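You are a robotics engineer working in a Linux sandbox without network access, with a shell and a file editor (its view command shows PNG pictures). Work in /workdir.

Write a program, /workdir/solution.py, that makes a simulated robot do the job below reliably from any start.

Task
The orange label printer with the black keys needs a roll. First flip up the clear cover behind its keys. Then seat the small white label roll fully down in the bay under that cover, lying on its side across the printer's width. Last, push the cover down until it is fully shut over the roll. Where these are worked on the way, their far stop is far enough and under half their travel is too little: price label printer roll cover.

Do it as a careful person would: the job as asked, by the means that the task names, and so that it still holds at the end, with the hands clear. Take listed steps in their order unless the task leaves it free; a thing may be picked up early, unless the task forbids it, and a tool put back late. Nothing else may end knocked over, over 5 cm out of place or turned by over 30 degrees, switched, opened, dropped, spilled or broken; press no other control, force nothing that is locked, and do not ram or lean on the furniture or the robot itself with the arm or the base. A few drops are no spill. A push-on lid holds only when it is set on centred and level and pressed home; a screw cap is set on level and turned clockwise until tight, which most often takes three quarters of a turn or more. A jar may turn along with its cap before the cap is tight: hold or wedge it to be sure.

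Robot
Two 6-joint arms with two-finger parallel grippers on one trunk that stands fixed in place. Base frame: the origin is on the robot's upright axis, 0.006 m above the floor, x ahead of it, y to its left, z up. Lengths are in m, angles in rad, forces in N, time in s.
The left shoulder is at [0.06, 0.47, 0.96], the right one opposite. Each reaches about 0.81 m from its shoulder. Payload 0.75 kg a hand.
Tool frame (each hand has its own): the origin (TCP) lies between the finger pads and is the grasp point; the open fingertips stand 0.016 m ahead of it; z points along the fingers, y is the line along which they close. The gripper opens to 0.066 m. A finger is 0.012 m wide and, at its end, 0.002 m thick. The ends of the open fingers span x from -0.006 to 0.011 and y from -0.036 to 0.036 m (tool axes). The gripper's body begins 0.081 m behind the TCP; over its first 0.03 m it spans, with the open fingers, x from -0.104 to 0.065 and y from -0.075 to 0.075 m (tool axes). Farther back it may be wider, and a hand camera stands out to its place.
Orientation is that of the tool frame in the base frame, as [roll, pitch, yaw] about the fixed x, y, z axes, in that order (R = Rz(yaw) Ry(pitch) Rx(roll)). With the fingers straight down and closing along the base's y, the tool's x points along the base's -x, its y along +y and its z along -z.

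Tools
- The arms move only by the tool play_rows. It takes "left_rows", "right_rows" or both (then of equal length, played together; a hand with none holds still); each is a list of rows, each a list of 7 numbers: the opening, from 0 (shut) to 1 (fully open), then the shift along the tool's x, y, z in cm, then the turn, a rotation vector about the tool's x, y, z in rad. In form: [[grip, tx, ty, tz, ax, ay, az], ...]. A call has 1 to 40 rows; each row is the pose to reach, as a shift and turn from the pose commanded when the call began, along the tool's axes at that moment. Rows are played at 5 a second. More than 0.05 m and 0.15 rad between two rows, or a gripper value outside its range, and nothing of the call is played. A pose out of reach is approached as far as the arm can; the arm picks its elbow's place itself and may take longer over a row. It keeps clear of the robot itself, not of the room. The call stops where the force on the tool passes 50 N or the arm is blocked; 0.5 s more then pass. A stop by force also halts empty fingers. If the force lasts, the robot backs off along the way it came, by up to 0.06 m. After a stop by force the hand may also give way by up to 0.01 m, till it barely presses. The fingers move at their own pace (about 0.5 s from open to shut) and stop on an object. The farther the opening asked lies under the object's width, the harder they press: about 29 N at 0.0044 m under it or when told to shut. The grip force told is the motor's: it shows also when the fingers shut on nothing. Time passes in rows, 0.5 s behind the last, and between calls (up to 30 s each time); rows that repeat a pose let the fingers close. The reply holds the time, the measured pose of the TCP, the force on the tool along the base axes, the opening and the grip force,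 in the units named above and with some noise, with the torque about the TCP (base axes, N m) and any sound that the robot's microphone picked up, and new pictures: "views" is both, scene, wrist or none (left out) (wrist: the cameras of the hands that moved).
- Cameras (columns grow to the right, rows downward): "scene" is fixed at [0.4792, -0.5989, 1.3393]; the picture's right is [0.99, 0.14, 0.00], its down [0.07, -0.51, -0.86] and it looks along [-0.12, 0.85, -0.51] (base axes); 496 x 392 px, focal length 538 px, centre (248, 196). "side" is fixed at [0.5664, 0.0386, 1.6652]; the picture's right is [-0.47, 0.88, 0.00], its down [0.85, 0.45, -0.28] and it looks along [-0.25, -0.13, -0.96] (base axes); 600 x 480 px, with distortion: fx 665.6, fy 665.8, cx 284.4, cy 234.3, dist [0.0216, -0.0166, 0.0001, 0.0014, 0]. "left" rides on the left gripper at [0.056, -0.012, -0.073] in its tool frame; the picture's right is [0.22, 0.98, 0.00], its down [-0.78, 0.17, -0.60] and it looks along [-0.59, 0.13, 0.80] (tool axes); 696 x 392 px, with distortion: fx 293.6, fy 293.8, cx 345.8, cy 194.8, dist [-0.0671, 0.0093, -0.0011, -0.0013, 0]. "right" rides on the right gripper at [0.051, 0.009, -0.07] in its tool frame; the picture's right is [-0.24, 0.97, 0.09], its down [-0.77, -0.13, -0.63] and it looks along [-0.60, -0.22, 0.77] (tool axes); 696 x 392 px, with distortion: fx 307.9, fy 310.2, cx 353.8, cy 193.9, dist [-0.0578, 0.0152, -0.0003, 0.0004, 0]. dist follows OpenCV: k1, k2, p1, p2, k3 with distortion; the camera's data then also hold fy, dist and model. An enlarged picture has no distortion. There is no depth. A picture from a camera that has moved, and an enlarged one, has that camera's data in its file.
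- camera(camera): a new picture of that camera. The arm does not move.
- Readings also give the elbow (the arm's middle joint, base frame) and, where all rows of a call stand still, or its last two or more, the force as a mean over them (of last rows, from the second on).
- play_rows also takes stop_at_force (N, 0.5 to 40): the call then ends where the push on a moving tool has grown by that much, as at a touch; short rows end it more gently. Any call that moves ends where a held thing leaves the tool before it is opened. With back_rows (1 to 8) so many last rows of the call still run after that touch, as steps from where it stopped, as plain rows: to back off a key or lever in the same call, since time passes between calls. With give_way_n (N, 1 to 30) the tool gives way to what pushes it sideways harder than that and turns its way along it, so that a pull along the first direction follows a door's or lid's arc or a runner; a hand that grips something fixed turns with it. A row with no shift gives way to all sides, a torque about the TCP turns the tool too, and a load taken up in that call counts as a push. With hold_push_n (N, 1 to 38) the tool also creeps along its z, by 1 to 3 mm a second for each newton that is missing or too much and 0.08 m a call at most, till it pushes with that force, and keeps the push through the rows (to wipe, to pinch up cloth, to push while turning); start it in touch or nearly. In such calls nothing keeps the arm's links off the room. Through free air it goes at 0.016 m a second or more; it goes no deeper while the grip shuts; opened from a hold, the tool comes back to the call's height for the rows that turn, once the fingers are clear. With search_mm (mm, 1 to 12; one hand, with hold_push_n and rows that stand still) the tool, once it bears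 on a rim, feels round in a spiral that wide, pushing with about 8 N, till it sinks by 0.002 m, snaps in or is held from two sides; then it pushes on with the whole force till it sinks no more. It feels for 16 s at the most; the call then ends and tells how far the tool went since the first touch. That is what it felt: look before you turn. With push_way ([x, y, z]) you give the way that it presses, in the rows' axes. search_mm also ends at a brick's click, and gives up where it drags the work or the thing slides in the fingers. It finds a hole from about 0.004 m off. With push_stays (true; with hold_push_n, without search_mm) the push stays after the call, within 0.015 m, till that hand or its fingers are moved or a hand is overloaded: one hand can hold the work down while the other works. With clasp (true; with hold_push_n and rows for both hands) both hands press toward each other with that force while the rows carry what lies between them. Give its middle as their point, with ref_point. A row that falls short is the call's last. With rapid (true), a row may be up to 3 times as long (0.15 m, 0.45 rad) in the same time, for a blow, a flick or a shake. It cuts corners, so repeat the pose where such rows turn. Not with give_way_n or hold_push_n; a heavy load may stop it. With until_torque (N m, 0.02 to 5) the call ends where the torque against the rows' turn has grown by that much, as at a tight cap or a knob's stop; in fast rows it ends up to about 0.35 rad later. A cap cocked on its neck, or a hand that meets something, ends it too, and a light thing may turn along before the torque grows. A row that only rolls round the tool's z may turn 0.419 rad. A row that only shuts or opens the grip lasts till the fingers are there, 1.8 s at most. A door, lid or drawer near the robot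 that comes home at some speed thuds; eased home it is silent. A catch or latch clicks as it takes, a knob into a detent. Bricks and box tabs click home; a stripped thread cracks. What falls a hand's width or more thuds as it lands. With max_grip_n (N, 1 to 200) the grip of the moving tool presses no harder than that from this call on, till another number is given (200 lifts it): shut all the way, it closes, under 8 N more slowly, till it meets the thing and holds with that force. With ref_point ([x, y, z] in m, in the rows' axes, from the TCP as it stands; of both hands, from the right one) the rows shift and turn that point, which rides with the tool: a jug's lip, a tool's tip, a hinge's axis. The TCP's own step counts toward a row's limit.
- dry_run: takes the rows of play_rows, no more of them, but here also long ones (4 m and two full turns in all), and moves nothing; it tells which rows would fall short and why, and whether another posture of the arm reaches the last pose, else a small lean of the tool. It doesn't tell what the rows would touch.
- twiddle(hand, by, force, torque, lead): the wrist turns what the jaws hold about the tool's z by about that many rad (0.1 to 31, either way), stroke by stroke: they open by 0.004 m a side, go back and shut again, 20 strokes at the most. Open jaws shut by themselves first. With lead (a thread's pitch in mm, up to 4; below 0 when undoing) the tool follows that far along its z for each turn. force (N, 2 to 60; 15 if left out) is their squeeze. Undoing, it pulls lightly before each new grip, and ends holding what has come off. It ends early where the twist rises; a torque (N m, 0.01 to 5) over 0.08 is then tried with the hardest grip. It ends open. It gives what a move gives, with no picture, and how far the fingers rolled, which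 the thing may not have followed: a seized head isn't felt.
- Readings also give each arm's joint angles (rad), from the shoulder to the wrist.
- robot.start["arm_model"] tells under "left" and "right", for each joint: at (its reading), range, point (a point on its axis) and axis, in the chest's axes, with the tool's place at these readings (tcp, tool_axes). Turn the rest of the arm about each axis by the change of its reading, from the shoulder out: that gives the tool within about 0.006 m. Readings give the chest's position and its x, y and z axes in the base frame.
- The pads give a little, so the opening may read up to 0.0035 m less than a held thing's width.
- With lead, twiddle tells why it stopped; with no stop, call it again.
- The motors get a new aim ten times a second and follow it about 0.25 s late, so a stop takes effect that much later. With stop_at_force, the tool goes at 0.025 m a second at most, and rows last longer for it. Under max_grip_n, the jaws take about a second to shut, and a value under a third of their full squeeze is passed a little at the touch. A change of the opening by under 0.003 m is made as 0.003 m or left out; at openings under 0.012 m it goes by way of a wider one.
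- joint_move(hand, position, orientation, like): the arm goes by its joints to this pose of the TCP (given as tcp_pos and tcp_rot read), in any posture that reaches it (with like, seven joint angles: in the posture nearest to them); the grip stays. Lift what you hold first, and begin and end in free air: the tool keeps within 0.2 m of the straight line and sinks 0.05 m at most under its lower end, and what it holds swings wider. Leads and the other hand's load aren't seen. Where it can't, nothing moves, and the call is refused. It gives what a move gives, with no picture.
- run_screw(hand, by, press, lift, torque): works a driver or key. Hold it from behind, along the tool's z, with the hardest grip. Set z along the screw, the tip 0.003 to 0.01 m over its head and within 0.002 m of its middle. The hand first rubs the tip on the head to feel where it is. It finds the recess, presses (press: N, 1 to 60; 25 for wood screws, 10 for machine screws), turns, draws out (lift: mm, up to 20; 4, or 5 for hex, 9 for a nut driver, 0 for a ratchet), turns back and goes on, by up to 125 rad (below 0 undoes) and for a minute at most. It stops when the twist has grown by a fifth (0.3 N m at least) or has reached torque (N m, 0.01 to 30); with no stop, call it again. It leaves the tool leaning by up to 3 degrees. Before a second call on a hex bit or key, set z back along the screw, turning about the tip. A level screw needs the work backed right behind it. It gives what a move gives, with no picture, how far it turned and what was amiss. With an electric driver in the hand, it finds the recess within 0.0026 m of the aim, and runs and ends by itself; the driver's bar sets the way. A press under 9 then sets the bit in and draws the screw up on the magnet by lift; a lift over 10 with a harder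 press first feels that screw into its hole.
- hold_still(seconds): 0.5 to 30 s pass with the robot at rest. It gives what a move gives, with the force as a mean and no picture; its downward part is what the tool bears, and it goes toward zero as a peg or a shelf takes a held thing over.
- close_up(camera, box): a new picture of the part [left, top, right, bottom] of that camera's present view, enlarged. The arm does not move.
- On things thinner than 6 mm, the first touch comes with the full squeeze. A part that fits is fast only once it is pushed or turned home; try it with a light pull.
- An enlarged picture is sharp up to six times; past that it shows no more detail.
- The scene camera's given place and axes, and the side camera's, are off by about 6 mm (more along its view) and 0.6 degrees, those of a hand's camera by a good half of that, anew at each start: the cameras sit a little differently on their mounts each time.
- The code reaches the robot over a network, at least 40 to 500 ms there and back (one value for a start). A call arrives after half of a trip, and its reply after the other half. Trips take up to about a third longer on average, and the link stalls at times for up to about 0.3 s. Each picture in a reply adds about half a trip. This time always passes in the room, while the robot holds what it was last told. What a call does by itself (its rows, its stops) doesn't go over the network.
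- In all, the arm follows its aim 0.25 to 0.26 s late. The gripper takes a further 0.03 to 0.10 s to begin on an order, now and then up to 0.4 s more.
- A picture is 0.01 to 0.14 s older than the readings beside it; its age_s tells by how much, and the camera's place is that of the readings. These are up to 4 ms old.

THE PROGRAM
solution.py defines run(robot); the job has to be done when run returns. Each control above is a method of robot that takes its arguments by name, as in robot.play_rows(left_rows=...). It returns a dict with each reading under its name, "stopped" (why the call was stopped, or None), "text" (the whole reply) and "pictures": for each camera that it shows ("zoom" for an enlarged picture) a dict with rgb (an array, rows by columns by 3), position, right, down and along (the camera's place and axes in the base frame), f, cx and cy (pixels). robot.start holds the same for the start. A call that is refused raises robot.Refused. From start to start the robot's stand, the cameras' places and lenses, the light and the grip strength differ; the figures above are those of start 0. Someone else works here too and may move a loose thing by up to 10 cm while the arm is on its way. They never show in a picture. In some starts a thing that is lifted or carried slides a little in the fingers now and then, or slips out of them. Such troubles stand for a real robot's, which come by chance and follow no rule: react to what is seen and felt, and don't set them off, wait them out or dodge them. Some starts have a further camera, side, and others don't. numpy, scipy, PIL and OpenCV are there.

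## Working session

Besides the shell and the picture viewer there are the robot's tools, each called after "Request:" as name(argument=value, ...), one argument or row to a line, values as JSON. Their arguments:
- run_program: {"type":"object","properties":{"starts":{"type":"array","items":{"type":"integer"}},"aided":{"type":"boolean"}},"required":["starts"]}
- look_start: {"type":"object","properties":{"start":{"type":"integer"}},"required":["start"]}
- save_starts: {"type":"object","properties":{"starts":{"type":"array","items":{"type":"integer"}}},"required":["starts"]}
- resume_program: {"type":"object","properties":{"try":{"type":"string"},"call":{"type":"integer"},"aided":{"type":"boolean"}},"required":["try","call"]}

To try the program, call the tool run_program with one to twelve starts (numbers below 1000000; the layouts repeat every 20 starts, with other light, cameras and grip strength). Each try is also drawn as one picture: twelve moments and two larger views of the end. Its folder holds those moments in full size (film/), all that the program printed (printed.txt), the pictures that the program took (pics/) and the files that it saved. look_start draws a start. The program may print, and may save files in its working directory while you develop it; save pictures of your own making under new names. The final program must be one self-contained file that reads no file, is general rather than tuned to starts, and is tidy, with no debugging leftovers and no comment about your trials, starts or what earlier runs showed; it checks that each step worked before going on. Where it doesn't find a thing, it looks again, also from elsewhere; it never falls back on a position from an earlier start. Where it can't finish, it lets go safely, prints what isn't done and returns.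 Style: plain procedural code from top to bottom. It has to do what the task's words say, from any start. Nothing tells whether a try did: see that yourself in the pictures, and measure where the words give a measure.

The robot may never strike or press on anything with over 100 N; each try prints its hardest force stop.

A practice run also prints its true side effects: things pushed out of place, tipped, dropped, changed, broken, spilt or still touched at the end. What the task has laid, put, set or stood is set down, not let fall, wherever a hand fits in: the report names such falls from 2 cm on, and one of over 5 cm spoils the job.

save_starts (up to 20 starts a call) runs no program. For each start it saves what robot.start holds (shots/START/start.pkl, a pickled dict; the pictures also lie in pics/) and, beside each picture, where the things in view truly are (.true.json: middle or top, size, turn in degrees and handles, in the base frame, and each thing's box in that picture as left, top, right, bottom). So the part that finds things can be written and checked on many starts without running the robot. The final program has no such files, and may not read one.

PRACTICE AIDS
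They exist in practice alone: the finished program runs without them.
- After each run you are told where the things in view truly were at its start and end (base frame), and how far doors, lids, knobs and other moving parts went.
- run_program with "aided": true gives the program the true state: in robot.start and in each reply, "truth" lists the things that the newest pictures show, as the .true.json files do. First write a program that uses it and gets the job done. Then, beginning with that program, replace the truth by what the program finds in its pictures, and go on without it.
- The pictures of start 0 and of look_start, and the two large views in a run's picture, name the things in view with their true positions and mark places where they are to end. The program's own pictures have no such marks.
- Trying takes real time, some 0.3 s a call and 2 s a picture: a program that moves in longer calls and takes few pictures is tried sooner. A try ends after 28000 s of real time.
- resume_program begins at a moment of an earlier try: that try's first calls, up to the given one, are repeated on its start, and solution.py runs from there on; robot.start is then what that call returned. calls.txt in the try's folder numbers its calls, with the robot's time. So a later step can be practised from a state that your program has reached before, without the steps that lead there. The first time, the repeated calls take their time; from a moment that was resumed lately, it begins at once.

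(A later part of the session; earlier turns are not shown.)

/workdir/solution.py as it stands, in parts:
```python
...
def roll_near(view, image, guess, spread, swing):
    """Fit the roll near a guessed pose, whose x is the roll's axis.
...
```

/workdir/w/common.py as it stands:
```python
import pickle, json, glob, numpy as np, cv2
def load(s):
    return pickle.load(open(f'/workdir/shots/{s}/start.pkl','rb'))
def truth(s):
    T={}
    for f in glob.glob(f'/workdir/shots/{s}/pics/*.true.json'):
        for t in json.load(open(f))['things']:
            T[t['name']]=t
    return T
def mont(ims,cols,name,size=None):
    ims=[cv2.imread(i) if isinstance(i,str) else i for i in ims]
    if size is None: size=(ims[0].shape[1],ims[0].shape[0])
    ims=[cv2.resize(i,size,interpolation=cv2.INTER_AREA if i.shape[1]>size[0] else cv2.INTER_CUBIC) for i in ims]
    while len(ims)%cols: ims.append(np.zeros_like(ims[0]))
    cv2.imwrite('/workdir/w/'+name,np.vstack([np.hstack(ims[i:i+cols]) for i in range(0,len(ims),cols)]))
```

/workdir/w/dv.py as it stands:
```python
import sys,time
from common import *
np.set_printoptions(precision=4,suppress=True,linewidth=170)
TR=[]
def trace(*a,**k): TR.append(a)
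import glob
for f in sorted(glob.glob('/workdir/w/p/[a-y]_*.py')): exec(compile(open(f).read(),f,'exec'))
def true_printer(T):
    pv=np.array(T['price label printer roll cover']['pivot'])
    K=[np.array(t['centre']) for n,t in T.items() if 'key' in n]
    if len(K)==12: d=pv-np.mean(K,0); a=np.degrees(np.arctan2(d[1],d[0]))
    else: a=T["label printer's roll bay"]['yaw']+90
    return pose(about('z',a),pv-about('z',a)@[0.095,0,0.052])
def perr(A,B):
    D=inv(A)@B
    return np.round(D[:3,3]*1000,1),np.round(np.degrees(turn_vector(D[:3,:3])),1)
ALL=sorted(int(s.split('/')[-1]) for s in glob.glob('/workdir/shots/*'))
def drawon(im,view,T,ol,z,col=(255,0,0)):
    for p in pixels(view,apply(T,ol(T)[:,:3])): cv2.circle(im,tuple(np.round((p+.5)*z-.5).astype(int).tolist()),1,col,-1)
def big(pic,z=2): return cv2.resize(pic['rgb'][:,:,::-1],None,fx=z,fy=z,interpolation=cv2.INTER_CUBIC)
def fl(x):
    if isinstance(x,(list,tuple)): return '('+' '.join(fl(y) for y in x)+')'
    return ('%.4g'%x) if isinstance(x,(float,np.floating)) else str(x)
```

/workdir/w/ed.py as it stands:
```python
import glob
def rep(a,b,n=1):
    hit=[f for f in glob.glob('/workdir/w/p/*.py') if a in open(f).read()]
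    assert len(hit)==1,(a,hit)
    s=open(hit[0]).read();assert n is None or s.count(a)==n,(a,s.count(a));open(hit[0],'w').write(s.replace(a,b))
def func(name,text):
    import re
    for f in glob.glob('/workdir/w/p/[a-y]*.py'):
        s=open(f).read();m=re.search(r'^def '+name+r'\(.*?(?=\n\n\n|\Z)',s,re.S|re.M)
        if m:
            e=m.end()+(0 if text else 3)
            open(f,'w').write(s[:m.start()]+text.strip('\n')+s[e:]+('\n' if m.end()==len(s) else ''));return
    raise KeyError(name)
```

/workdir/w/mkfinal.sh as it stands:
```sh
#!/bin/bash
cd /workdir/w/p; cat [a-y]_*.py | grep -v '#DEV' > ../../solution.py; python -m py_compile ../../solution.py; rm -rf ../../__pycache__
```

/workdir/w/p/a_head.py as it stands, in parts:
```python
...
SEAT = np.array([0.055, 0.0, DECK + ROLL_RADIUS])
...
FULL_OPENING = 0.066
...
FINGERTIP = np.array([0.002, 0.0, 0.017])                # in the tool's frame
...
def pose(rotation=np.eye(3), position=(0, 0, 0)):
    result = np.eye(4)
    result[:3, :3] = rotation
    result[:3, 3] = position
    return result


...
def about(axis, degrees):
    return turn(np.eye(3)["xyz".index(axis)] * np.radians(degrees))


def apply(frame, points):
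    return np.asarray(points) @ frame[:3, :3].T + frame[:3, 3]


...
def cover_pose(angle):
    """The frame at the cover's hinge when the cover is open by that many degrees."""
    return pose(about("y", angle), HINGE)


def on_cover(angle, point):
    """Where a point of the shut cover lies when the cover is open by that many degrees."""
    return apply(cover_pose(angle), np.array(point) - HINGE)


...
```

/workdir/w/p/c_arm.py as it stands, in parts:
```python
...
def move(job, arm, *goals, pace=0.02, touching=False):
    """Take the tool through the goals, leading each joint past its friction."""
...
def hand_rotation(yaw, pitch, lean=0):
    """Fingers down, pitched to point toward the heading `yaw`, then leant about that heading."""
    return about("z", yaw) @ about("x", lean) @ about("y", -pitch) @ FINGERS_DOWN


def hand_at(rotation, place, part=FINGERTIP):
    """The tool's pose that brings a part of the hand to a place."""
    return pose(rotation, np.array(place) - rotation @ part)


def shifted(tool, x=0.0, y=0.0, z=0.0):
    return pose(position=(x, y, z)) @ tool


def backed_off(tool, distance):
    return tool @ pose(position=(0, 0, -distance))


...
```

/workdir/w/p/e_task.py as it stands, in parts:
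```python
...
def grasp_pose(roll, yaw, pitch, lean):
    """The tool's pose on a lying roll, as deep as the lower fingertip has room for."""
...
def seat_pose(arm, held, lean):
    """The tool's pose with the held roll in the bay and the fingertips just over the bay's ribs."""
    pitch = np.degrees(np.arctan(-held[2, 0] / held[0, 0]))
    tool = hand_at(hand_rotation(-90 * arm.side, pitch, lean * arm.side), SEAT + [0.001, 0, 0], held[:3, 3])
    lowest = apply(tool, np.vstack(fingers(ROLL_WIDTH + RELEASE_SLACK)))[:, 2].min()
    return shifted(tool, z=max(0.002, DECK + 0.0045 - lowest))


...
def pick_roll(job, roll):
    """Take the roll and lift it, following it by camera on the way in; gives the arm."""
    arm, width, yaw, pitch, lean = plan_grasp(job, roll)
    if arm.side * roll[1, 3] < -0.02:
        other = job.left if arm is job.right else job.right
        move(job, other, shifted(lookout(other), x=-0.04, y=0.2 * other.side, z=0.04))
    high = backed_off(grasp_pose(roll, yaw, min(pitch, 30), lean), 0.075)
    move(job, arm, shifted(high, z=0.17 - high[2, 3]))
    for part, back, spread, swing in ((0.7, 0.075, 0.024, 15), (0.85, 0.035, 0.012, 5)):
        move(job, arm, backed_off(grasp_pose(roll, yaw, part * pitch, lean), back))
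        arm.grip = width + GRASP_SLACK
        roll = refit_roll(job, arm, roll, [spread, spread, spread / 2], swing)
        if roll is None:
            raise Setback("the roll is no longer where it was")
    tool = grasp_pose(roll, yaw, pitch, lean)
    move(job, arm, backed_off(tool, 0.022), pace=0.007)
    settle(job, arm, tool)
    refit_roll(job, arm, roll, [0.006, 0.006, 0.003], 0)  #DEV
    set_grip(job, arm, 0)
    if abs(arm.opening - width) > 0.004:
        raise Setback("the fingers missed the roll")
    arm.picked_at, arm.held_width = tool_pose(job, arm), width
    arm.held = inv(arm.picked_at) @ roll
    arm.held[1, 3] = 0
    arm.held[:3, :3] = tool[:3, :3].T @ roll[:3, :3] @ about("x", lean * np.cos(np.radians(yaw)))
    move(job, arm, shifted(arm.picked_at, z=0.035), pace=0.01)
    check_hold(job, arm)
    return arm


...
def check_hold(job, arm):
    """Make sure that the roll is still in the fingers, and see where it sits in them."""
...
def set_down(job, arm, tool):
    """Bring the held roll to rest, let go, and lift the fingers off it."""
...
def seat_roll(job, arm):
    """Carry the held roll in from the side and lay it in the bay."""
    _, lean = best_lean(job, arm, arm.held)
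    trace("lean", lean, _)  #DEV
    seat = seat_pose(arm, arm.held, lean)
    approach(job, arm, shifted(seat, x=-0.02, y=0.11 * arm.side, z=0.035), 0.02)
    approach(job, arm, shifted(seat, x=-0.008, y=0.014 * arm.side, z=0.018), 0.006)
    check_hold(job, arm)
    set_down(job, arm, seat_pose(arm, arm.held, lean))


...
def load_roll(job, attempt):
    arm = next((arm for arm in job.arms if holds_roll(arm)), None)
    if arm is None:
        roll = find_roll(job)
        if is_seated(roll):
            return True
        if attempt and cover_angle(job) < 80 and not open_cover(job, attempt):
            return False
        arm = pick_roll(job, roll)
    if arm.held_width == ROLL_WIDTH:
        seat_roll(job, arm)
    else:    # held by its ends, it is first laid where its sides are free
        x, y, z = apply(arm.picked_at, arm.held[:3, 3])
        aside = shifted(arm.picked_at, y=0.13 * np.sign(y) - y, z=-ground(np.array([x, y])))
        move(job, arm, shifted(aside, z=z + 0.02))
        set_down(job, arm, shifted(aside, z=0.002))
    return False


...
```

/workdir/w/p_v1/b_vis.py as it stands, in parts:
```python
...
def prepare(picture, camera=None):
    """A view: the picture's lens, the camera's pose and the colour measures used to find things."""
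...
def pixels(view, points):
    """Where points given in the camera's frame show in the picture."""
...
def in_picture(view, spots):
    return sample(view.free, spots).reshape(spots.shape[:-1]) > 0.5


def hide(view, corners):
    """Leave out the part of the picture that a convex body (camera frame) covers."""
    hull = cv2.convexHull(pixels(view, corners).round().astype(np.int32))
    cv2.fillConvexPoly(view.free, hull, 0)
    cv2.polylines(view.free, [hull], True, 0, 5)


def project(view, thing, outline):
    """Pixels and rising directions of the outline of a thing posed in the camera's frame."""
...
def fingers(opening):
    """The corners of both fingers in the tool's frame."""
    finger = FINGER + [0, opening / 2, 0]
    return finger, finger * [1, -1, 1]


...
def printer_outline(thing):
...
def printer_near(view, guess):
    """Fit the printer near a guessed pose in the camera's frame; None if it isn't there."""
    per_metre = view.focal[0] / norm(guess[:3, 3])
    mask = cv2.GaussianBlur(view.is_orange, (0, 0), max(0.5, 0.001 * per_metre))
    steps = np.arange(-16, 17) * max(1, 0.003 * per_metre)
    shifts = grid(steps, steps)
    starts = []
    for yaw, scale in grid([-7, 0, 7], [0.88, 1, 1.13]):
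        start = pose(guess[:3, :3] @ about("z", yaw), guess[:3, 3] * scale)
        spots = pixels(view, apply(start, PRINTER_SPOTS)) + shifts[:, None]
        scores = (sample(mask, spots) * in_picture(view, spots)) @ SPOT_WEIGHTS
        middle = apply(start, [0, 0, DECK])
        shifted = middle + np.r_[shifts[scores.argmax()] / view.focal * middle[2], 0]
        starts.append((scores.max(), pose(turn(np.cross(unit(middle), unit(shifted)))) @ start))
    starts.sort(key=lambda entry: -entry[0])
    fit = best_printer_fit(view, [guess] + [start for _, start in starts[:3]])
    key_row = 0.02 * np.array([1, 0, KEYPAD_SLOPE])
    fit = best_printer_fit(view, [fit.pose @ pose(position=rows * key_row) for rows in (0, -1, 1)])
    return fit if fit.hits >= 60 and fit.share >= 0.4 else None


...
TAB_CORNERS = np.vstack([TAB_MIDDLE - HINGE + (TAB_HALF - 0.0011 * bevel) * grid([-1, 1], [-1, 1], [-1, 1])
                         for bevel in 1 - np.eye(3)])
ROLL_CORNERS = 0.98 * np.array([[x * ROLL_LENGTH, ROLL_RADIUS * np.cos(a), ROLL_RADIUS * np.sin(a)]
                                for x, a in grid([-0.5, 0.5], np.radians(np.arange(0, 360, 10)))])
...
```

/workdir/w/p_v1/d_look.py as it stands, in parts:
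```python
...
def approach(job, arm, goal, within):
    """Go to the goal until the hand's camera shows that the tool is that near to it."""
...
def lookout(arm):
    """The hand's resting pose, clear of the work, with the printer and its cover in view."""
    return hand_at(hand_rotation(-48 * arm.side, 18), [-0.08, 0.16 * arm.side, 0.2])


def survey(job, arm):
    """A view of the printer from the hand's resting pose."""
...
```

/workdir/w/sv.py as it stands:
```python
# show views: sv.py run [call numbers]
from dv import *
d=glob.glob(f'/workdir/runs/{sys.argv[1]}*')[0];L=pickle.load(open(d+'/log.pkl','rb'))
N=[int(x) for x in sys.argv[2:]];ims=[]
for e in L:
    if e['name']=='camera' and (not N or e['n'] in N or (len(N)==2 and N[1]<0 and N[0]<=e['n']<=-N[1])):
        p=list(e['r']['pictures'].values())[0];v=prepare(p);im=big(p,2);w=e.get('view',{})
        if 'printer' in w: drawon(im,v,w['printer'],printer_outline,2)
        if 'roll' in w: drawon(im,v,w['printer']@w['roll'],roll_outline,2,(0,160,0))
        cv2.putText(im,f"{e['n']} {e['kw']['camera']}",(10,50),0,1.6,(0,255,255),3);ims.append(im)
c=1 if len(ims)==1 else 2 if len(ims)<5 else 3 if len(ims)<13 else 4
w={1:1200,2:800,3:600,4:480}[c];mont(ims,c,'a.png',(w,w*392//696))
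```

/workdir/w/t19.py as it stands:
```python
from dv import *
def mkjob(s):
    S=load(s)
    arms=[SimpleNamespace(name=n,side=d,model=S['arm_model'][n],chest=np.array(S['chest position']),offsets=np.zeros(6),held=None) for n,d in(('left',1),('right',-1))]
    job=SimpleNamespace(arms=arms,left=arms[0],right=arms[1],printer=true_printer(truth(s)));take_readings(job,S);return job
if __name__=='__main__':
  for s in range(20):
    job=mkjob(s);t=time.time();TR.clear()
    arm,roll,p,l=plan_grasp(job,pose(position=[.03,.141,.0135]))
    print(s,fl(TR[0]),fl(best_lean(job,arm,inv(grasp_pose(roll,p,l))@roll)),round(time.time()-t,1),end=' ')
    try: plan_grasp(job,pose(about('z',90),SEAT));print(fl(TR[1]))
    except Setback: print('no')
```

Request:
run_program(
  starts=[204,9,13,3,1],
  aided=true,
)

```text
start 204: the program ran to its end; ended at 176 s after 93 calls; force stops 0; side effects: none; picture: runs/019_start204/film.png
truly, at the start (base frame, m): price label printer roll cover middle [0.459, 0.005, 0.867], turned to -0.0 degrees (shut 0.0, open 90.0); label roll middle [0.433, 0.144, 0.807], turned -86.0 degrees; label printer's roll bay top [0.463, 0.005, 0.843], turned -86.0 degrees; price label printer six key middle [0.368, -0.036, 0.83], slid to -0.0 (shut 0.0, open 0.002); price label printer three key middle [0.388, -0.034, 0.835], slid to -0.0 (shut 0.0, open 0.002); price label printer nine key middle [0.348, -0.037, 0.825], slid to -0.0 (shut 0.0, open 0.002); price label printer print key middle [0.328, -0.039, 0.821], slid to -0.0 (shut 0.0, open 0.002); price label printer one key middle [0.383, 0.033, 0.835], slid to -0.0 (shut 0.0, open 0.002); price label printer four key middle [0.363, 0.032, 0.83], slid to -0.0 (shut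 0.0, open 0.002); price label printer five key middle [0.365, -0.002, 0.83], slid to -0.0 (shut 0.0, open 0.002); price label printer two key middle [0.385, -0.001, 0.835], slid to -0.0 (shut 0.0, open 0.002); price label printer eight key middle [0.345, -0.003, 0.825], slid to -0.0 (shut 0.0, open 0.002); price label printer seven key middle [0.343, 0.031, 0.825], slid to -0.0 (shut 0.0, open 0.002); price label printer zero key middle [0.325, -0.005, 0.821], slid to -0.0 (shut 0.0, open 0.002); price label printer clear key middle [0.323, 0.029, 0.821], slid to -0.0 (shut 0.0, open 0.002); price label printer middle [0.408, 0.001, 0.821], turned -86.0 degrees
truly, at the end (base frame, m): price label printer roll cover middle [0.467, 0.006, 0.867], turned to -0.0 degrees (shut 0.0, open 90.0); label roll middle [0.472, 0.009, 0.857], turned -175.0 degrees; label printer's roll bay top [0.471, 0.006, 0.843], turned -85.0 degrees; price label printer six key middle [0.376, -0.036, 0.83], slid to -0.0 (shut 0.0, open 0.002); price label printer four key middle [0.371, 0.032, 0.83], slid to -0.0 (shut 0.0, open 0.002); price label printer one key middle [0.39, 0.034, 0.835], slid to -0.0 (shut 0.0, open 0.002); price label printer three key middle [0.396, -0.034, 0.835], slid to -0.0 (shut 0.0, open 0.002); price label printer nine key middle [0.356, -0.038, 0.825], slid to -0.0 (shut 0.0, open 0.002); price label printer seven key middle [0.351, 0.03, 0.825], slid to -0.0 (shut 0.0, open 0.002); price label printer print key middle [0.336, -0.039, 0.821], slid to -0.0 (shut 0.0, open 0.002); price label printer clear key middle [0.331, 0.028, 0.821], slid to -0.0 (shut 0.0, open 0.002); price label printer five key middle [0.373, -0.002, 0.83], slid to -0.0 (shut 0.0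, open 0.002); price label printer two key middle [0.393, 0.0, 0.835], slid to -0.0 (shut 0.0, open 0.002); price label printer eight key middle [0.353, -0.004, 0.825], slid to -0.0 (shut 0.0, open 0.002); price label printer zero key middle [0.334, -0.005, 0.821], slid to -0.0 (shut 0.0, open 0.002); price label printer middle [0.416, 0.002, 0.821], turned -85.0 degrees
truly, parts that move: price label printer roll cover turns from 0 (shut) to 90 (open) degrees: -0 at the start, -0 to 89 on the way, -0 at the end; price label printer six key slides from 0 (shut) to 2 (open) mm: -0 at the start, -0 to -0 on the way, -0 at the end; price label printer three key slides from 0 (shut) to 2 (open) mm: -0 at the start, -0 to -0 on the way, -0 at the end; price label printer nine key slides from 0 (shut) to 2 (open) mm: -0 at the start, -0 to -0 on the way, -0 at the end; price label printer print key slides from 0 (shut) to 2 (open) mm: -0 at the start, -0 to -0 on the way, -0 at the end; price label printer one key slides from 0 (shut) to 2 (open) mm: -0 at the start, -0 to -0 on the way, -0 at the end; price label printer four key slides from 0 (shut) to 2 (open) mm: -0 at the start, -0 to -0 on the way, -0 at the end; price label printer five key slides from 0 (shut) to 2 (open) mm: -0 at the start, -0 to -0 on the way, -0 at the end
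scenario ('printer', 'unlatch_cover', 0.06, -0.07, 12)
Setback: the hand's camera does not show the printer
Done: the roll lies in its bay and the cover is shut.

start 9: the program ran to its end; ended at 266 s after 106 calls; force stops 0; side effects: none; picture: runs/019_start9/film.png
truly, at the start (base frame, m): price label printer roll cover middle [0.476, -0.102, 0.881], turned to -0.0 degrees (shut 0.0, open 90.0); label roll middle [0.469, 0.04, 0.821], turned -94.0 degrees; label printer's roll bay top [0.48, -0.102, 0.858], turned -94.0 degrees; price label printer three key middle [0.4, -0.131, 0.849], slid to -0.0 (shut 0.0, open 0.002); price label printer six key middle [0.38, -0.13, 0.844], slid to -0.0 (shut 0.0, open 0.002); price label printer nine key middle [0.36, -0.128, 0.84], slid to -0.0 (shut 0.0, open 0.002); price label printer print key middle [0.34, -0.127, 0.835], slid to -0.0 (shut 0.0, open 0.002); price label printer two key middle [0.402, -0.097, 0.849], slid to -0.0 (shut 0.0, open 0.002); price label printer five key middle [0.382, -0.096, 0.844], slid to -0.0 (shut 0.0, open 0.002); price label printer eight key middle [0.362, -0.094, 0.84], slid to -0.0 (shut 0.0, open 0.002); price label printer zero key middle [0.342, -0.093, 0.835], slid to -0.0 (shut 0.0, open 0.002); price label printer one key middle [0.404, -0.063, 0.849], slid to -0.0 (shut 0.0, open 0.002); price label printer four key middle [0.384, -0.062, 0.844], slid to -0.0 (shut 0.0, open 0.002); price label printer middle [0.425, -0.099, 0.835], turned -94.0 degrees; price label printer seven key middle [0.364, -0.061, 0.84], slid to -0.0 (shut 0.0, open 0.002); price label printer clear key middle [0.344, -0.059, 0.835], slid to -0.0 (shut 0.0, open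 0.002)
truly, at the end (base frame, m): price label printer roll cover middle [0.546, -0.106, 0.904], turned to 88.8 degrees (shut 0.0, open 90.0); label roll middle [0.443, 0.089, 0.821], turned -103.0 degrees; label printer's roll bay top [0.486, -0.102, 0.858], turned -93.0 degrees; price label printer print key middle [0.346, -0.129, 0.835], slid to -0.0 (shut 0.0, open 0.002); price label printer nine key middle [0.366, -0.13, 0.84], slid to -0.0 (shut 0.0, open 0.002); price label printer six key middle [0.386, -0.131, 0.844], slid to -0.0 (shut 0.0, open 0.002); price label printer zero key middle [0.348, -0.095, 0.835], slid to -0.0 (shut 0.0, open 0.002); price label printer eight key middle [0.368, -0.096, 0.84], slid to -0.0 (shut 0.0, open 0.002); price label printer three key middle [0.406, -0.132, 0.849], slid to -0.0 (shut 0.0, open 0.002); price label printer five key middle [0.388, -0.097, 0.844], slid to -0.0 (shut 0.0, open 0.002); price label printer clear key middle [0.35, -0.061, 0.835], slid to -0.0 (shut 0.0, open 0.002); price label printer two key middle [0.408, -0.098, 0.849], slid to -0.0 (shut 0.0, open 0.002); price label printer seven key middle [0.369, -0.062, 0.84], slid to -0.0 (shut 0.0, open 0.002); price label printer four key middle [0.389, -0.063, 0.844], slid to -0.0 (shut 0.0, open 0.002); price label printer one key middle [0.409, -0.064, 0.849], slid to -0.0 (shut 0.0, open 0.002); price label printer middle [0.431, -0.099, 0.835], turned -93.0 degrees
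truly, parts that move: price label printer roll cover turns from 0 (shut) to 90 (open) degrees: -0 at the start, -0 to 88.8 on the way, 88.8 at the end; price label printer three key slides from 0 (shut) to 2 (open) mm: -0 at the start, -0 to -0 on the way, -0 at the end; price label printer six key slides from 0 (shut) to 2 (open) mm: -0 at the start, -0 to -0 on the way, -0 at the end; price label printer nine key slides from 0 (shut) to 2 (open) mm: -0 at the start, -0 to -0 on the way, -0 at the end; price label printer print key slides from 0 (shut) to 2 (open) mm: -0 at the start, -0 to -0 on the way, -0 at the end; price label printer two key slides from 0 (shut) to 2 (open) mm: -0 at the start, -0 to -0 on the way, -0 at the end; price label printer five key slides from 0 (shut) to 2 (open) mm: -0 at the start, -0 to -0 on the way, -0 at the end; price label printer eight key slides from 0 (shut) to 2 (open) mm: -0 at the start, -0 to -0 on the way, -0 at the end
scenario ('printer', 'seat_roll', -0.05, 0.06, -10)
Setback: the hand's camera does not show the printer
Setback: the hand's camera does not show the printer
Setback: the hand's camera does not show the printer
Setback: the hand's camera does not show the printer
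Setback: the hand's camera does not show the printer
Setback: the hand's camera does not show the printer
Setback: the hand's camera does not show the printer
Setback: the hand's camera does not show the printer
Not done: seating the roll, shutting the cover

start 13: the program ran to its end; ended at 195 s after 110 calls; force stops 0; side effects: none; picture: runs/019_start13/film.png
truly, at the start (base frame, m): price label printer roll cover middle [0.431, -0.072, 0.87], turned to -0.0 degrees (shut 0.0, open 90.0); label roll middle [0.408, 0.068, 0.81], turned -87.0 degrees; label printer's roll bay top [0.436, -0.072, 0.846], turned -87.0 degrees; price label printer three key middle [0.359, -0.11, 0.838], slid to -0.0 (shut 0.0, open 0.002); price label printer six key middle [0.339, -0.111, 0.833], slid to -0.0 (shut 0.0, open 0.002); price label printer nine key middle [0.32, -0.112, 0.829], slid to -0.0 (shut 0.0, open 0.002); price label printer four key middle [0.336, -0.043, 0.833], slid to -0.0 (shut 0.0, open 0.002); price label printer seven key middle [0.316, -0.044, 0.829], slid to -0.0 (shut 0.0, open 0.002); price label printer one key middle [0.356, -0.042, 0.838], slid to -0.0 (shut 0.0, open 0.002); price label printer print key middle [0.3, -0.113, 0.824], slid to -0.0 (shut 0.0, open 0.002); price label printer clear key middle [0.296, -0.045, 0.824], slid to -0.0 (shut 0.0, open 0.002); price label printer two key middle [0.358, -0.076, 0.838], slid to -0.0 (shut 0.0, open 0.002); price label printer five key middle [0.338, -0.077, 0.833], slid to -0.0 (shut 0.0, open 0.002); price label printer eight key middle [0.318, -0.078, 0.829], slid to -0.0 (shut 0.0, open 0.002); price label printer zero key middle [0.298, -0.079, 0.824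], slid to -0.0 (shut 0.0, open 0.002); price label printer middle [0.381, -0.075, 0.824], turned -87.0 degrees
truly, at the end (base frame, m): price label printer roll cover middle [0.433, -0.073, 0.87], turned to -0.0 degrees (shut 0.0, open 90.0); label roll middle [0.438, -0.073, 0.86], turned -177.0 degrees; label printer's roll bay top [0.437, -0.073, 0.846], turned -86.0 degrees; price label printer six key middle [0.341, -0.113, 0.833], slid to -0.0 (shut 0.0, open 0.002); price label printer three key middle [0.361, -0.111, 0.838], slid to -0.0 (shut 0.0, open 0.002); price label printer four key middle [0.337, -0.045, 0.833], slid to -0.0 (shut 0.0, open 0.002); price label printer one key middle [0.357, -0.043, 0.838], slid to -0.0 (shut 0.0, open 0.002); price label printer nine key middle [0.321, -0.114, 0.829], slid to -0.0 (shut 0.0, open 0.002); price label printer seven key middle [0.317, -0.046, 0.829], slid to -0.0 (shut 0.0, open 0.002); price label printer print key middle [0.301, -0.115, 0.824], slid to -0.0 (shut 0.0, open 0.002); price label printer clear key middle [0.297, -0.047, 0.824], slid to -0.0 (shut 0.0, open 0.002); price label printer five key middle [0.339, -0.079, 0.833], slid to -0.0 (shut 0.0, open 0.002); price label printer two key middle [0.359, -0.077, 0.838], slid to -0.0 (shut 0.0, open 0.002); price label printer eight key middle [0.319, -0.08, 0.829], slid to -0.0 (shut 0.0, open 0.002); price label printer zero key middle [0.299, -0.081, 0.824], slid to -0.0 (shut 0.0, open 0.002); price label printer middle [0.382, -0.076, 0.824], turned -86.0 degrees
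truly, parts that move: price label printer roll cover turns from 0 (shut) to 90 (open) degrees: -0 at the start, -0 to 90 on the way, -0 at the end; price label printer three key slides from 0 (shut) to 2 (open) mm: -0 at the start, -0 to -0 on the way, -0 at the end; price label printer six key slides from 0 (shut) to 2 (open) mm: -0 at the start, -0 to -0 on the way, -0 at the end; price label printer nine key slides from 0 (shut) to 2 (open) mm: -0 at the start, -0 to -0 on the way, -0 at the end; price label printer four key slides from 0 (shut) to 2 (open) mm: -0 at the start, -0 to -0 on the way, -0 at the end; price label printer seven key slides from 0 (shut) to 2 (open) mm: -0 at the start, -0 to -0 on the way, -0 at the end; price label printer one key slides from 0 (shut) to 2 (open) mm: -0 at the start, -0 to -0 on the way, -0 at the end; price label printer print key slides from 0 (shut) to 2 (open) mm: -0 at the start, -0 to -0 on the way, -0 at the end
scenario ('slip', 3, 0.85)
Setback: SCENARIO slip
Done: the roll lies in its bay and the cover is shut.

start 3: the program ran to its end; ended at 210 s after 113 calls; force stops 0; side effects: none; picture: runs/019_start3/film.png
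truly, at the start (base frame, m): price label printer roll cover middle [0.518, -0.008, 0.864], turned to -0.0 degrees (shut 0.0, open 90.0); label roll middle [0.488, 0.131, 0.804], turned -84.0 degrees; label printer's roll bay top [0.522, -0.007, 0.84], turned -85.0 degrees; price label printer print key middle [0.388, -0.054, 0.818], slid to -0.0 (shut 0.0, open 0.002); price label printer nine key middle [0.408, -0.052, 0.822], slid to -0.0 (shut 0.0, open 0.002); price label printer six key middle [0.428, -0.051, 0.827], slid to -0.0 (shut 0.0, open 0.002); price label printer three key middle [0.448, -0.049, 0.832], slid to -0.0 (shut 0.0, open 0.002); price label printer zero key middle [0.385, -0.021, 0.818], slid to -0.0 (shut 0.0, open 0.002); price label printer eight key middle [0.404, -0.019, 0.822], slid to -0.0 (shut 0.0, open 0.002); price label printer five key middle [0.424, -0.017, 0.827], slid to -0.0 (shut 0.0, open 0.002); price label printer two key middle [0.444, -0.015, 0.832], slid to -0.0 (shut 0.0, open 0.002); price label printer clear key middle [0.381, 0.013, 0.818], slid to -0.0 (shut 0.0, open 0.002); price label printer seven key middle [0.401, 0.015, 0.822], slid to -0.0 (shut 0.0, open 0.002); price label printer four key middle [0.421, 0.017, 0.827], slid to -0.0 (shut 0.0, open 0.002); price label printer one key middle [0.441, 0.019, 0.832], slid to -0.0 (shut 0.0, open 0.002); price label printer middle [0.467, -0.013, 0.818], turned -85.0 degrees
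truly, at the end (base frame, m): price label printer roll cover middle [0.517, -0.008, 0.864], turned to -0.0 degrees (shut 0.0, open 90.0); label roll middle [0.523, -0.009, 0.854], turned 6.0 degrees; label printer's roll bay top [0.522, -0.007, 0.84], turned -84.0 degrees; price label printer six key middle [0.427, -0.051, 0.827], slid to -0.0 (shut 0.0, open 0.002); price label printer three key middle [0.447, -0.049, 0.832], slid to -0.0 (shut 0.0, open 0.002); price label printer nine key middle [0.408, -0.052, 0.822], slid to -0.0 (shut 0.0, open 0.002); price label printer four key middle [0.421, 0.017, 0.827], slid to -0.0 (shut 0.0, open 0.002); price label printer one key middle [0.441, 0.019, 0.832], slid to -0.0 (shut 0.0, open 0.002); price label printer print key middle [0.388, -0.054, 0.818], slid to -0.0 (shut 0.0, open 0.002); price label printer seven key middle [0.401, 0.015, 0.822], slid to -0.0 (shut 0.0, open 0.002); price label printer clear key middle [0.381, 0.013, 0.818], slid to -0.0 (shut 0.0, open 0.002); price label printer five key middle [0.424, -0.017, 0.827], slid to -0.0 (shut 0.0, open 0.002); price label printer two key middle [0.444, -0.015, 0.832], slid to -0.0 (shut 0.0, open 0.002); price label printer eight key middle [0.404, -0.019, 0.822], slid to -0.0 (shut 0.0, open 0.002); price label printer zero key middle [0.384, -0.021, 0.818], slid to -0.0 (shut 0.0, open 0.002); price label printer middle [0.467, -0.013, 0.818], turned -84.0 degrees
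truly, parts that move: price label printer roll cover turns from 0 (shut) to 90 (open) degrees: -0 at the start, -0 to 90 on the way, -0 at the end; price label printer print key slides from 0 (shut) to 2 (open) mm: -0 at the start, -0 to -0 on the way, -0 at the end; price label printer nine key slides from 0 (shut) to 2 (open) mm: -0 at the start, -0 to -0 on the way, -0 at the end; price label printer six key slides from 0 (shut) to 2 (open) mm: -0 at the start, -0 to -0 on the way, -0 at the end; price label printer three key slides from 0 (shut) to 2 (open) mm: -0 at the start, -0 to -0 on the way, -0 at the end; price label printer zero key slides from 0 (shut) to 2 (open) mm: -0 at the start, -0 to -0 on the way, -0 at the end; price label printer eight key slides from 0 (shut) to 2 (open) mm: -0 at the start, -0 to -0 on the way, -0 at the end; price label printer five key slides from 0 (shut) to 2 (open) mm: -0 at the start, -0 to -0 on the way, -0 at the end
scenario ('put', 0.115, 0.17, 0)
Setback: the roll is no longer where it was
Done: the roll lies in its bay and the cover is shut.

start 1: the program ran to its end; ended at 171 s after 81 calls; force stops 0; side effects: none; picture: runs/019_start1/film.png
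truly, at the start (base frame, m): price label printer roll cover middle [0.474, -0.037, 0.878], turned to -0.0 degrees (shut 0.0, open 90.0); label roll middle [0.444, 0.102, 0.818], turned -84.0 degrees; label printer's roll bay top [0.479, -0.036, 0.854], turned -84.0 degrees; price label printer print key middle [0.345, -0.084, 0.832], slid to -0.0 (shut 0.0, open 0.002); price label printer nine key middle [0.365, -0.082, 0.837], slid to -0.0 (shut 0.0, open 0.002); price label printer zero key middle [0.341, -0.05, 0.832], slid to -0.0 (shut 0.0, open 0.002); price label printer six key middle [0.385, -0.08, 0.841], slid to -0.0 (shut 0.0, open 0.002); price label printer eight key middle [0.361, -0.048, 0.837], slid to -0.0 (shut 0.0, open 0.002); price label printer five key middle [0.381, -0.046, 0.841], slid to -0.0 (shut 0.0, open 0.002); price label printer three key middle [0.405, -0.078, 0.846], slid to -0.0 (shut 0.0, open 0.002); price label printer clear key middle [0.338, -0.017, 0.832], slid to -0.0 (shut 0.0, open 0.002); price label printer two key middle [0.401, -0.044, 0.846], slid to -0.0 (shut 0.0, open 0.002); price label printer seven key middle [0.358, -0.015, 0.837], slid to -0.0 (shut 0.0, open 0.002); price label printer four key middle [0.378, -0.012, 0.841], slid to -0.0 (shut 0.0, open 0.002); price label printer one key middle [0.398, -0.01, 0.846], slid to -0.0 (shut 0.0, open 0.002); price label printer middle [0.424, -0.042, 0.832], turned -84.0 degrees
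truly, at the end (base frame, m): price label printer roll cover middle [0.473, -0.037, 0.878], turned to -0.0 degrees (shut 0.0, open 90.0); label roll middle [0.479, -0.037, 0.868], turned 6.0 degrees; label printer's roll bay top [0.478, -0.036, 0.854], turned -84.0 degrees; price label printer six key middle [0.384, -0.08, 0.841], slid to -0.0 (shut 0.0, open 0.002); price label printer four key middle [0.376, -0.013, 0.841], slid to -0.0 (shut 0.0, open 0.002); price label printer one key middle [0.396, -0.01, 0.846], slid to -0.0 (shut 0.0, open 0.002); price label printer three key middle [0.403, -0.078, 0.846], slid to -0.0 (shut 0.0, open 0.002); price label printer nine key middle [0.364, -0.082, 0.837], slid to -0.0 (shut 0.0, open 0.002); price label printer seven key middle [0.357, -0.015, 0.837], slid to -0.0 (shut 0.0, open 0.002); price label printer print key middle [0.344, -0.084, 0.832], slid to -0.0 (shut 0.0, open 0.002); price label printer clear key middle [0.337, -0.017, 0.832], slid to -0.0 (shut 0.0, open 0.002); price label printer five key middle [0.38, -0.046, 0.841], slid to -0.0 (shut 0.0, open 0.002); price label printer two key middle [0.4, -0.044, 0.846], slid to -0.0 (shut 0.0, open 0.002); price label printer eight key middle [0.36, -0.048, 0.837], slid to -0.0 (shut 0.0, open 0.002); price label printer zero key middle [0.34, -0.051, 0.832], slid to -0.0 (shut 0.0, open 0.002); price label printer middle [0.423, -0.042, 0.832], turned -84.0 degrees
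truly, parts that move: price label printer roll cover turns from 0 (shut) to 90 (open) degrees: -0 at the start, -0 to 90 on the way, -0 at the end; price label printer print key slides from 0 (shut) to 2 (open) mm: -0 at the start, -0 to -0 on the way, -0 at the end; price label printer nine key slides from 0 (shut) to 2 (open) mm: -0 at the start, -0 to -0 on the way, -0 at the end; price label printer zero key slides from 0 (shut) to 2 (open) mm: -0 at the start, -0 to -0 on the way, -0 at the end; price label printer six key slides from 0 (shut) to 2 (open) mm: -0 at the start, -0 to -0 on the way, -0 at the end; price label printer eight key slides from 0 (shut) to 2 (open) mm: -0 at the start, -0 to -0 on the way, -0 at the end; price label printer five key slides from 0 (shut) to 2 (open) mm: -0 at the start, -0 to -0 on the way, -0 at the end; price label printer three key slides from 0 (shut) to 2 (open) mm: -0 at the start, -0 to -0 on the way, -0 at the end
scenario ('printer', 'push_cover_down', 0.05, 0.08, 15)
Done: the roll lies in its bay and the cover is shut.
```

```bash
cd /workdir/w && cat > t32.py <<'E'
import glob,re,collections,sys,numpy as np
S=collections.defaultdict(list)
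for f in sorted(glob.glob('/workdir/runs/*/out.txt')):
    if int(f.split('/')[-2][:3])<int(sys.argv[1]): continue
    last=None
    for l in open(f):
        m=re.search(r'approac/m (\w) \((\S+) (\S+) (\S+)\)',l)
        if m: last=(m[1],)+tuple(float(x) for x in m.groups()[1:])
        m=re.search(r'sight (\w) (\d+) (\S+)',l)
        if m:
            K={'r':[(-80,-160,200),(-45,-35,126),(-1,-18,110),(-40,-10,100),(-20,-50,140),(38,-110,100),(50,-14,80)],'l':[(-80,160,200),(1,150,120),(1,85,80),(1,42,68),(38,110,100),(50,14,80)]}[last[0]]
            k=min(K,key=lambda k:np.linalg.norm(np.array(k)-last[1:]))
            S[(last[0],k)].append((int(m[2]),float(m[3]),f.split('/')[-2]))
for k,v in S.items():
    print(k,len(v),'hits',[(a,c[1:].replace('start','')) for a,b,c in sorted(v)[:4]],'share',sorted(b for a,b,c in v)[:4],'med',np.median([a for a,b,c in v]))
E
python t32.py 14; python - <<'E'
import sys; sys.path.insert(0,'/workdir/w')
from dv import *
for nm in ('left','right'):
    R=[]
    for s in ALL:
        S=load(s);p=S['pictures'][nm]
        T=pose(Rotation.from_euler('xyz',S[nm+'_tcp_rot']).as_matrix(),S[nm+'_tcp_pos'])
        M=inv(T)@prepare(p).camera
        R.append((round(np.degrees(np.arctan2(-M[0,2],M[2,2]))),round(np.degrees(np.arcsin(M[1,2]))),*np.round(M[:3,3]*1000).astype(int).tolist(),round(p['f']),s))
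    R.sort();print(nm,R[:3],R[-6:],np.min(R,0),np.max(R,0))
E
```

```text
('l', (-80, 160, 200)) 104 hits [(237, '16_711'), (288, '16_600'), (292, '15_305'), (292, '16_711')] share [0.93, 0.94, 0.94, 0.94] med 328.5
('r', (-80, -160, 200)) 162 hits [(230, '16_690'), (242, '16_690'), (243, '16_690'), (243, '16_690')] share [0.96, 0.97, 0.97, 0.97] med 326.0
('r', (-45, -35, 126)) 30 hits [(180, '16_690'), (187, '16_600'), (187, '19_204'), (192, '15_204')] share [0.84, 0.87, 0.94, 0.96] med 306.5
('r', (-1, -18, 110)) 30 hits [(92, '16_690'), (103, '16_600'), (103, '18_13'), (104, '19_204')] share [0.81, 0.81, 0.81, 0.81] med 157.0
('l', (1, 150, 120)) 30 hits [(272, '16_690'), (278, '17_859'), (279, '17_753'), (283, '16_669')] share [0.78, 0.81, 0.81, 0.81] med 305.5
('l', (1, 85, 80)) 30 hits [(204, '18_1'), (209, '19_1'), (219, '17_775'), (222, '17_859')] share [0.68, 0.69, 0.7, 0.7] med 255.0
('l', (1, 42, 68)) 30 hits [(169, '17_753'), (178, '18_1'), (179, '17_775'), (179, '19_1')] share [0.58, 0.6, 0.63, 0.64] med 212.5
('r', (-40, -10, 100)) 31 hits [(138, '16_690'), (168, '18_13'), (170, '19_13'), (173, '15_508')] share [0.9, 0.91, 0.91, 0.91] med 226.0
('l', (38, 110, 100)) 31 hits [(91, '17_859'), (95, '16_669'), (97, '17_753'), (98, '16_711')] share [0.65, 0.66, 0.68, 0.69] med 148.0
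('l', (50, 14, 80)) 29 hits [(68, '16_669'), (86, '17_775'), (87, '17_753'), (93, '17_859')] share [0.67, 0.72, 0.75, 0.75] med 149.0
('r', (-20, -50, 140)) 28 hits [(115, '16_690'), (138, '18_13'), (144, '19_13'), (166, '15_508')] share [0.91, 0.92, 0.94, 0.94] med 218.5
('r', (38, -110, 100)) 2 hits [(101, '18_0'), (228, '18_13')] share [0.74, 0.8] med 164.5
('r', (50, -14, 80)) 2 hits [(99, '18_0'), (171, '18_13')] share [0.87, 0.87] med 135.0
left [(30, 10, 54, -14, -68, 279, 5), (31, 6, 50, -7, -68, 259, 60335), (31, 10, 48, -7, -67, 269, 900398)] [(37, 9, 48, -15, -68, 268, 10), (38, 6, 54, -15, -71, 290, 18), (38, 12, 51, -15, -67, 266, 16), (39, 7, 53, -13, -68, 314, 19), (39, 9, 50, -16, -72, 334, 1), (40, 8, 48, -10, -71, 328, 41)] [ 30   4  43 -18 -72 256   0] [    40     12     57     -6    -66    335 990419]
right [(30, -12, 47, 15, -70, 339, 2), (31, -11, 54, 11, -72, 351, 20), (31, -9, 49, 19, -68, 290, 70356)] [(40, -11, 51, 13, -72, 277, 7), (40, -9, 48, 12, -69, 277, 10), (41, -8, 48, 18, -73, 346, 16), (41, -8, 50, 9, -67, 274, 83), (41, -8, 50, 14, -68, 283, 167), (41, -7, 52, 19, -66, 334, 13)] [ 30 -13  45   7 -73 261   0] [    41     -4     56     21    -66    352 990419]
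```

```bash
cd /workdir/w && grep -n "sight l" ../runs/016_start669/out.txt | tail -3 | cut -c1-120; cat > t33.py <<'E'
from t19 import *
def count(S,nm,tool,held):
    p=S['pictures'][nm]
    key=(id(S),nm,held.tobytes())
    if key not in C:
        T=pose(Rotation.from_euler('xyz',S[nm+'_tcp_rot']).as_matrix(),S[nm+'_tcp_pos'])
        v=prepare(p);M=inv(T)@v.camera
        for f in fingers(.0255): hide(v,apply(inv(M),f))
        hide(v,apply(inv(M)@held,ROLL_CORNERS));C[key]=v,M
    v,M=C[key];P=inv(tool@M);o=printer_outline(P);sp,_=project(v,P,o)
    return int((in_picture(v,sp)&(apply(P,o[:,:3])[:,2]>.02)).sum())
C={};SS=[load(s) for s in ALL];arm=SimpleNamespace(side=1)
for pitch,lean in ((32,15),(32,30),(42,20),(42,30)):
    roll=pose(position=[.03,.141,.0135]);held=inv(grasp_pose(roll,0,pitch,0))@roll
    seat=seat_pose(arm,held,lean);out=[]
    for d in ((-.02,.11,.035),(-.03,.08,.035),(-.03,.05,.035),(-.008,.014,.018),(-.016,.014,.018),(-.008,0,.018),(-.016,0,.018),(-.016,0.007,.022)):
        n=[count(S,'left',shifted(seat,*d),held) for S in SS];out.append((min(n),int(np.median(n))))
    print(pitch,lean,out)
E
python t33.py; python sv.py 016_start669 58 60
```

```text
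58: 58   sight l 95 0.94 e (-1 0 0.4) (-0.9 -0.1 0)  9 (19 11 -12 -47 -9 46) (428 -102 808) -3.8
60: 60   sight l 68 0.91 e (1.4 0.1 0.1) (0.2 0 0.1)  1 (18 10 -11 -47 -9 46) (427 -102 808) -3.8
68: 68   sight l 335 0.95 e (-0.1 -0.3 -0.3) (0.1 0 -0.2)  0 (18 11 -11 -47 -9 45) (427 -102 808) -3.7
32 15 [(120, 205), (197, 271), (230, 291), (118, 197), (140, 214), (101, 169), (127, 186), (140, 200)]
32 30 [(49, 129), (112, 201), (122, 240), (53, 139), (71, 158), (50, 125), (71, 143), (75, 153)]
42 20 [(205, 308), (253, 316), (235, 304), (117, 196), (148, 215), (101, 164), (113, 179), (132, 197)]
42 30 [(118, 240), (174, 295), (209, 290), (76, 170), (94, 191), (74, 147), (94, 166), (107, 185)]
```

View /workdir/w/a.png

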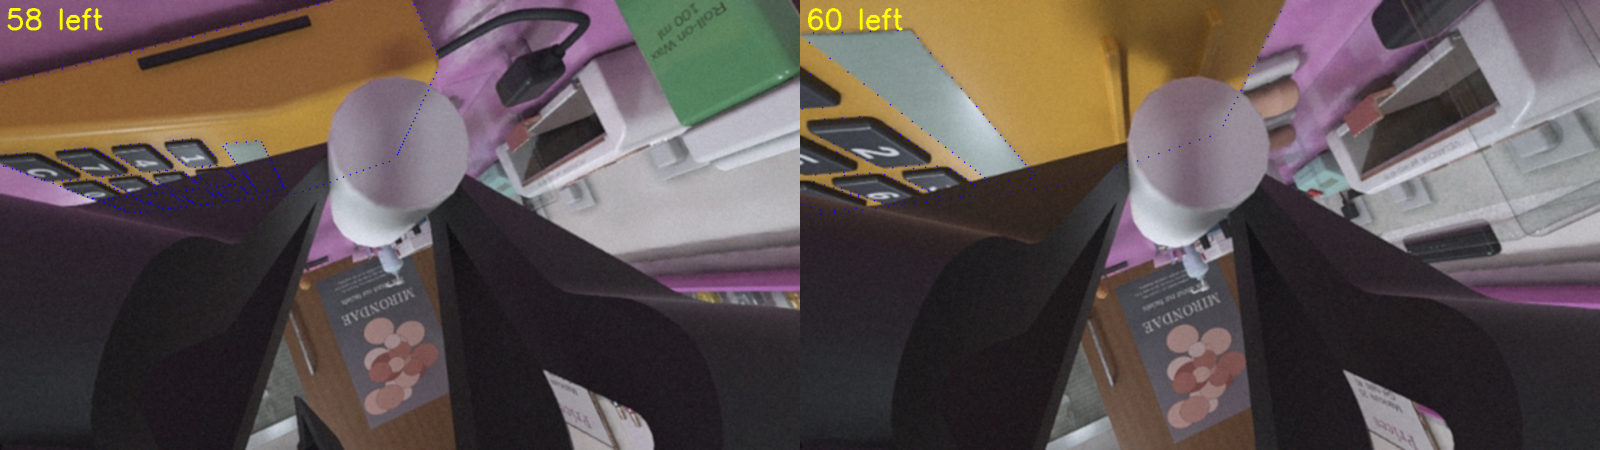

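```bash
cd /workdir/w && python - <<'E'
from ed import *
rep('''    approach(job, arm, shifted(seat, x=-0.02, y=0.11 * arm.side, z=0.035), 0.02)
    approach(job, arm, shifted(seat, x=-0.008, y=0.014 * arm.side, z=0.018), 0.006)
    check_hold(job, arm)
    set_down(job, arm, seat_pose(arm, arm.held, lean))
''','''    approach(job, arm, shifted(seat, x=-0.032, y=0.08 * arm.side, z=0.035), 0.02)
    approach(job, arm, shifted(seat, x=-0.018, y=0.018 * arm.side, z=0.024), 0.006)
    check_hold(job, arm)
    seat = seat_pose(arm, arm.held, lean)
    move(job, arm, shifted(seat, x=-0.004, y=0.006 * arm.side, z=0.011), pace=0.007)
    set_down(job, arm, seat)
''')
rep('shifted(arm.picked_at, z=0.035), pace=0.01)','shifted(arm.picked_at, z=0.06), pace=0.01)')
rep('fit.hits >= 60 and','fit.hits >= 50 and')
rep('''        arm = pick_roll(job, roll)
    if arm.held_width''','''        arm = pick_roll(job, roll)
    else:
        survey(job, arm)
    if arm.held_width''')
E
cat > t34.py <<'E'
from t19 import *
def count(S,nm,tool,op):
    p=S['pictures'][nm]
    T=pose(Rotation.from_euler('xyz',S[nm+'_tcp_rot']).as_matrix(),S[nm+'_tcp_pos'])
    v=prepare(p);M=inv(T)@v.camera
    for f in fingers(op): hide(v,apply(inv(M),f))
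    P=inv(tool@M);o=printer_outline(P);sp,_=project(v,P,o)
    tab=[in_picture(v,pixels(v,apply(P@cover_pose(a),TAB_CORNERS))).mean() for a in (0,35,90)]
    rl=[in_picture(v,pixels(v,apply(P@r,ROLL_CORNERS))).mean() for r in (pose(position=[.035,.141,.0135]),pose(about('z',90),SEAT))]
    return [int((in_picture(v,sp)&(apply(P,o[:,:3])[:,2]>.02)).sum())]+tab+rl
SS=[load(s) for s in ALL]
level = about("y", 20) @ hand_rotation(22, 90) @ about("z", 90)
ut = hand_at(level, on_cover(0, [0.022, -0.003, 0.067]), FINGERTIP - [0, FULL_OPENING / 2, 0])
for name,nm,tool,op in (('ut9','right',backed_off(ut,.09),.066),('ut4','right',backed_off(ut,.04),.066),('ut5','right',backed_off(ut,.05),.066),('swing','right',hand_at(hand_rotation(15, 30), [-0.04, -0.01, 0.10]),.066),('push','right',hand_at(hand_rotation(40, 20), [-0.02, -0.05, 0.14]),.066),
  ('lookr','right',lookout(SimpleNamespace(side=-1)),.066),('lookl','left',lookout(SimpleNamespace(side=1)),.066)):
    N=np.array([count(S,nm,tool,op) for S in SS]);print(name,np.sort(N[:,0])[:4],np.median(N[:,0]),N[:,1:].min(0))
E
python t34.py
```

```text
ut9 [165. 204. 227. 229.] 286.0 [0.5 0.5 0.5 0.  0.5]
ut4 [ 95. 113. 127. 136.] 174.5 [1.  0.5 0.5 0.  1. ]
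ut5 [112. 133. 142. 153.] 195.0 [1.     0.5    0.5    0.     0.8472]
swing [138. 178. 180. 194.] 219.0 [1.     1.     1.     0.4444 1.    ]
push [103. 145. 147. 160.] 215.0 [1. 1. 1. 0. 1.]
lookr [255. 293. 298. 301.] 328.0 [1. 1. 1. 0. 1.]
lookl [296. 297. 299. 305.] 337.5 [1. 1. 1. 1. 1.]
```

```bash
cd /workdir/w && cat > t35.py <<'E'
from dv import *
o=[]
for d in sorted(glob.glob('/workdir/runs/01[5-9]*')):
    L=pickle.load(open(d+'/log.pkl','rb'))
    V=[e for e in L if 'view' in e and e['kw']['camera']=='right']
    r=[]
    for e in (V[0],V[-1]):
        v=prepare(list(e['r']['pictures'].values())[0]);v.printer=e['view']['printer']
        sc,p=max((roll_near(v,im,pose(about('z',90),SEAT),[.009,.003,0],0) for im in(v.not_white,v.colour)),key=lambda x:x[0])
        r.append(round(float(sc),2))
    o.append((*r,round(p[1,3]*1000)))
print(o)
E
python t35.py; ./mkfinal.sh; awk 'length>118{print FILENAME":"NR": "length}' ../solution.py; wc -l ../solution.py; python -m pyflakes ../solution.py 2>&1 | head
```

```text
[(0.42, 1.0, 3), (0.5, 0.97, 5), (0.5, 0.88, 7), (0.43, 0.9, 1), (0.38, 1.0, -1), (0.42, 0.95, 0), (0.32, 1.0, 1), (0.32, 1.0, 0), (0.58, 0.9, 1), (0.23, 0.95, -1), (0.43, 1.0, 0), (0.35, 0.88, 1), (0.47, 1.0, 3), (0.38, 0.98, 6), (0.3, 0.95, 1), (0.52, 0.98, 4), (0.42, 0.95, 2), (0.22, 1.0, 3), (0.52, 0.98, 3), (0.52, 0.97, 0), (0.48, 0.98, -2), (0.38, 0.98, 0), (0.3, 1.0, 1), (0.48, 0.98, 2), (0.53, 1.0, -1), (0.38, 0.97, -1), (0.48, 0.98, 3), (0.3, 1.0, -2), (0.6, 0.42, 0)]
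../solution.py:533: 119
1090 ../solution.py
python3.13: No module named pyflakes
```

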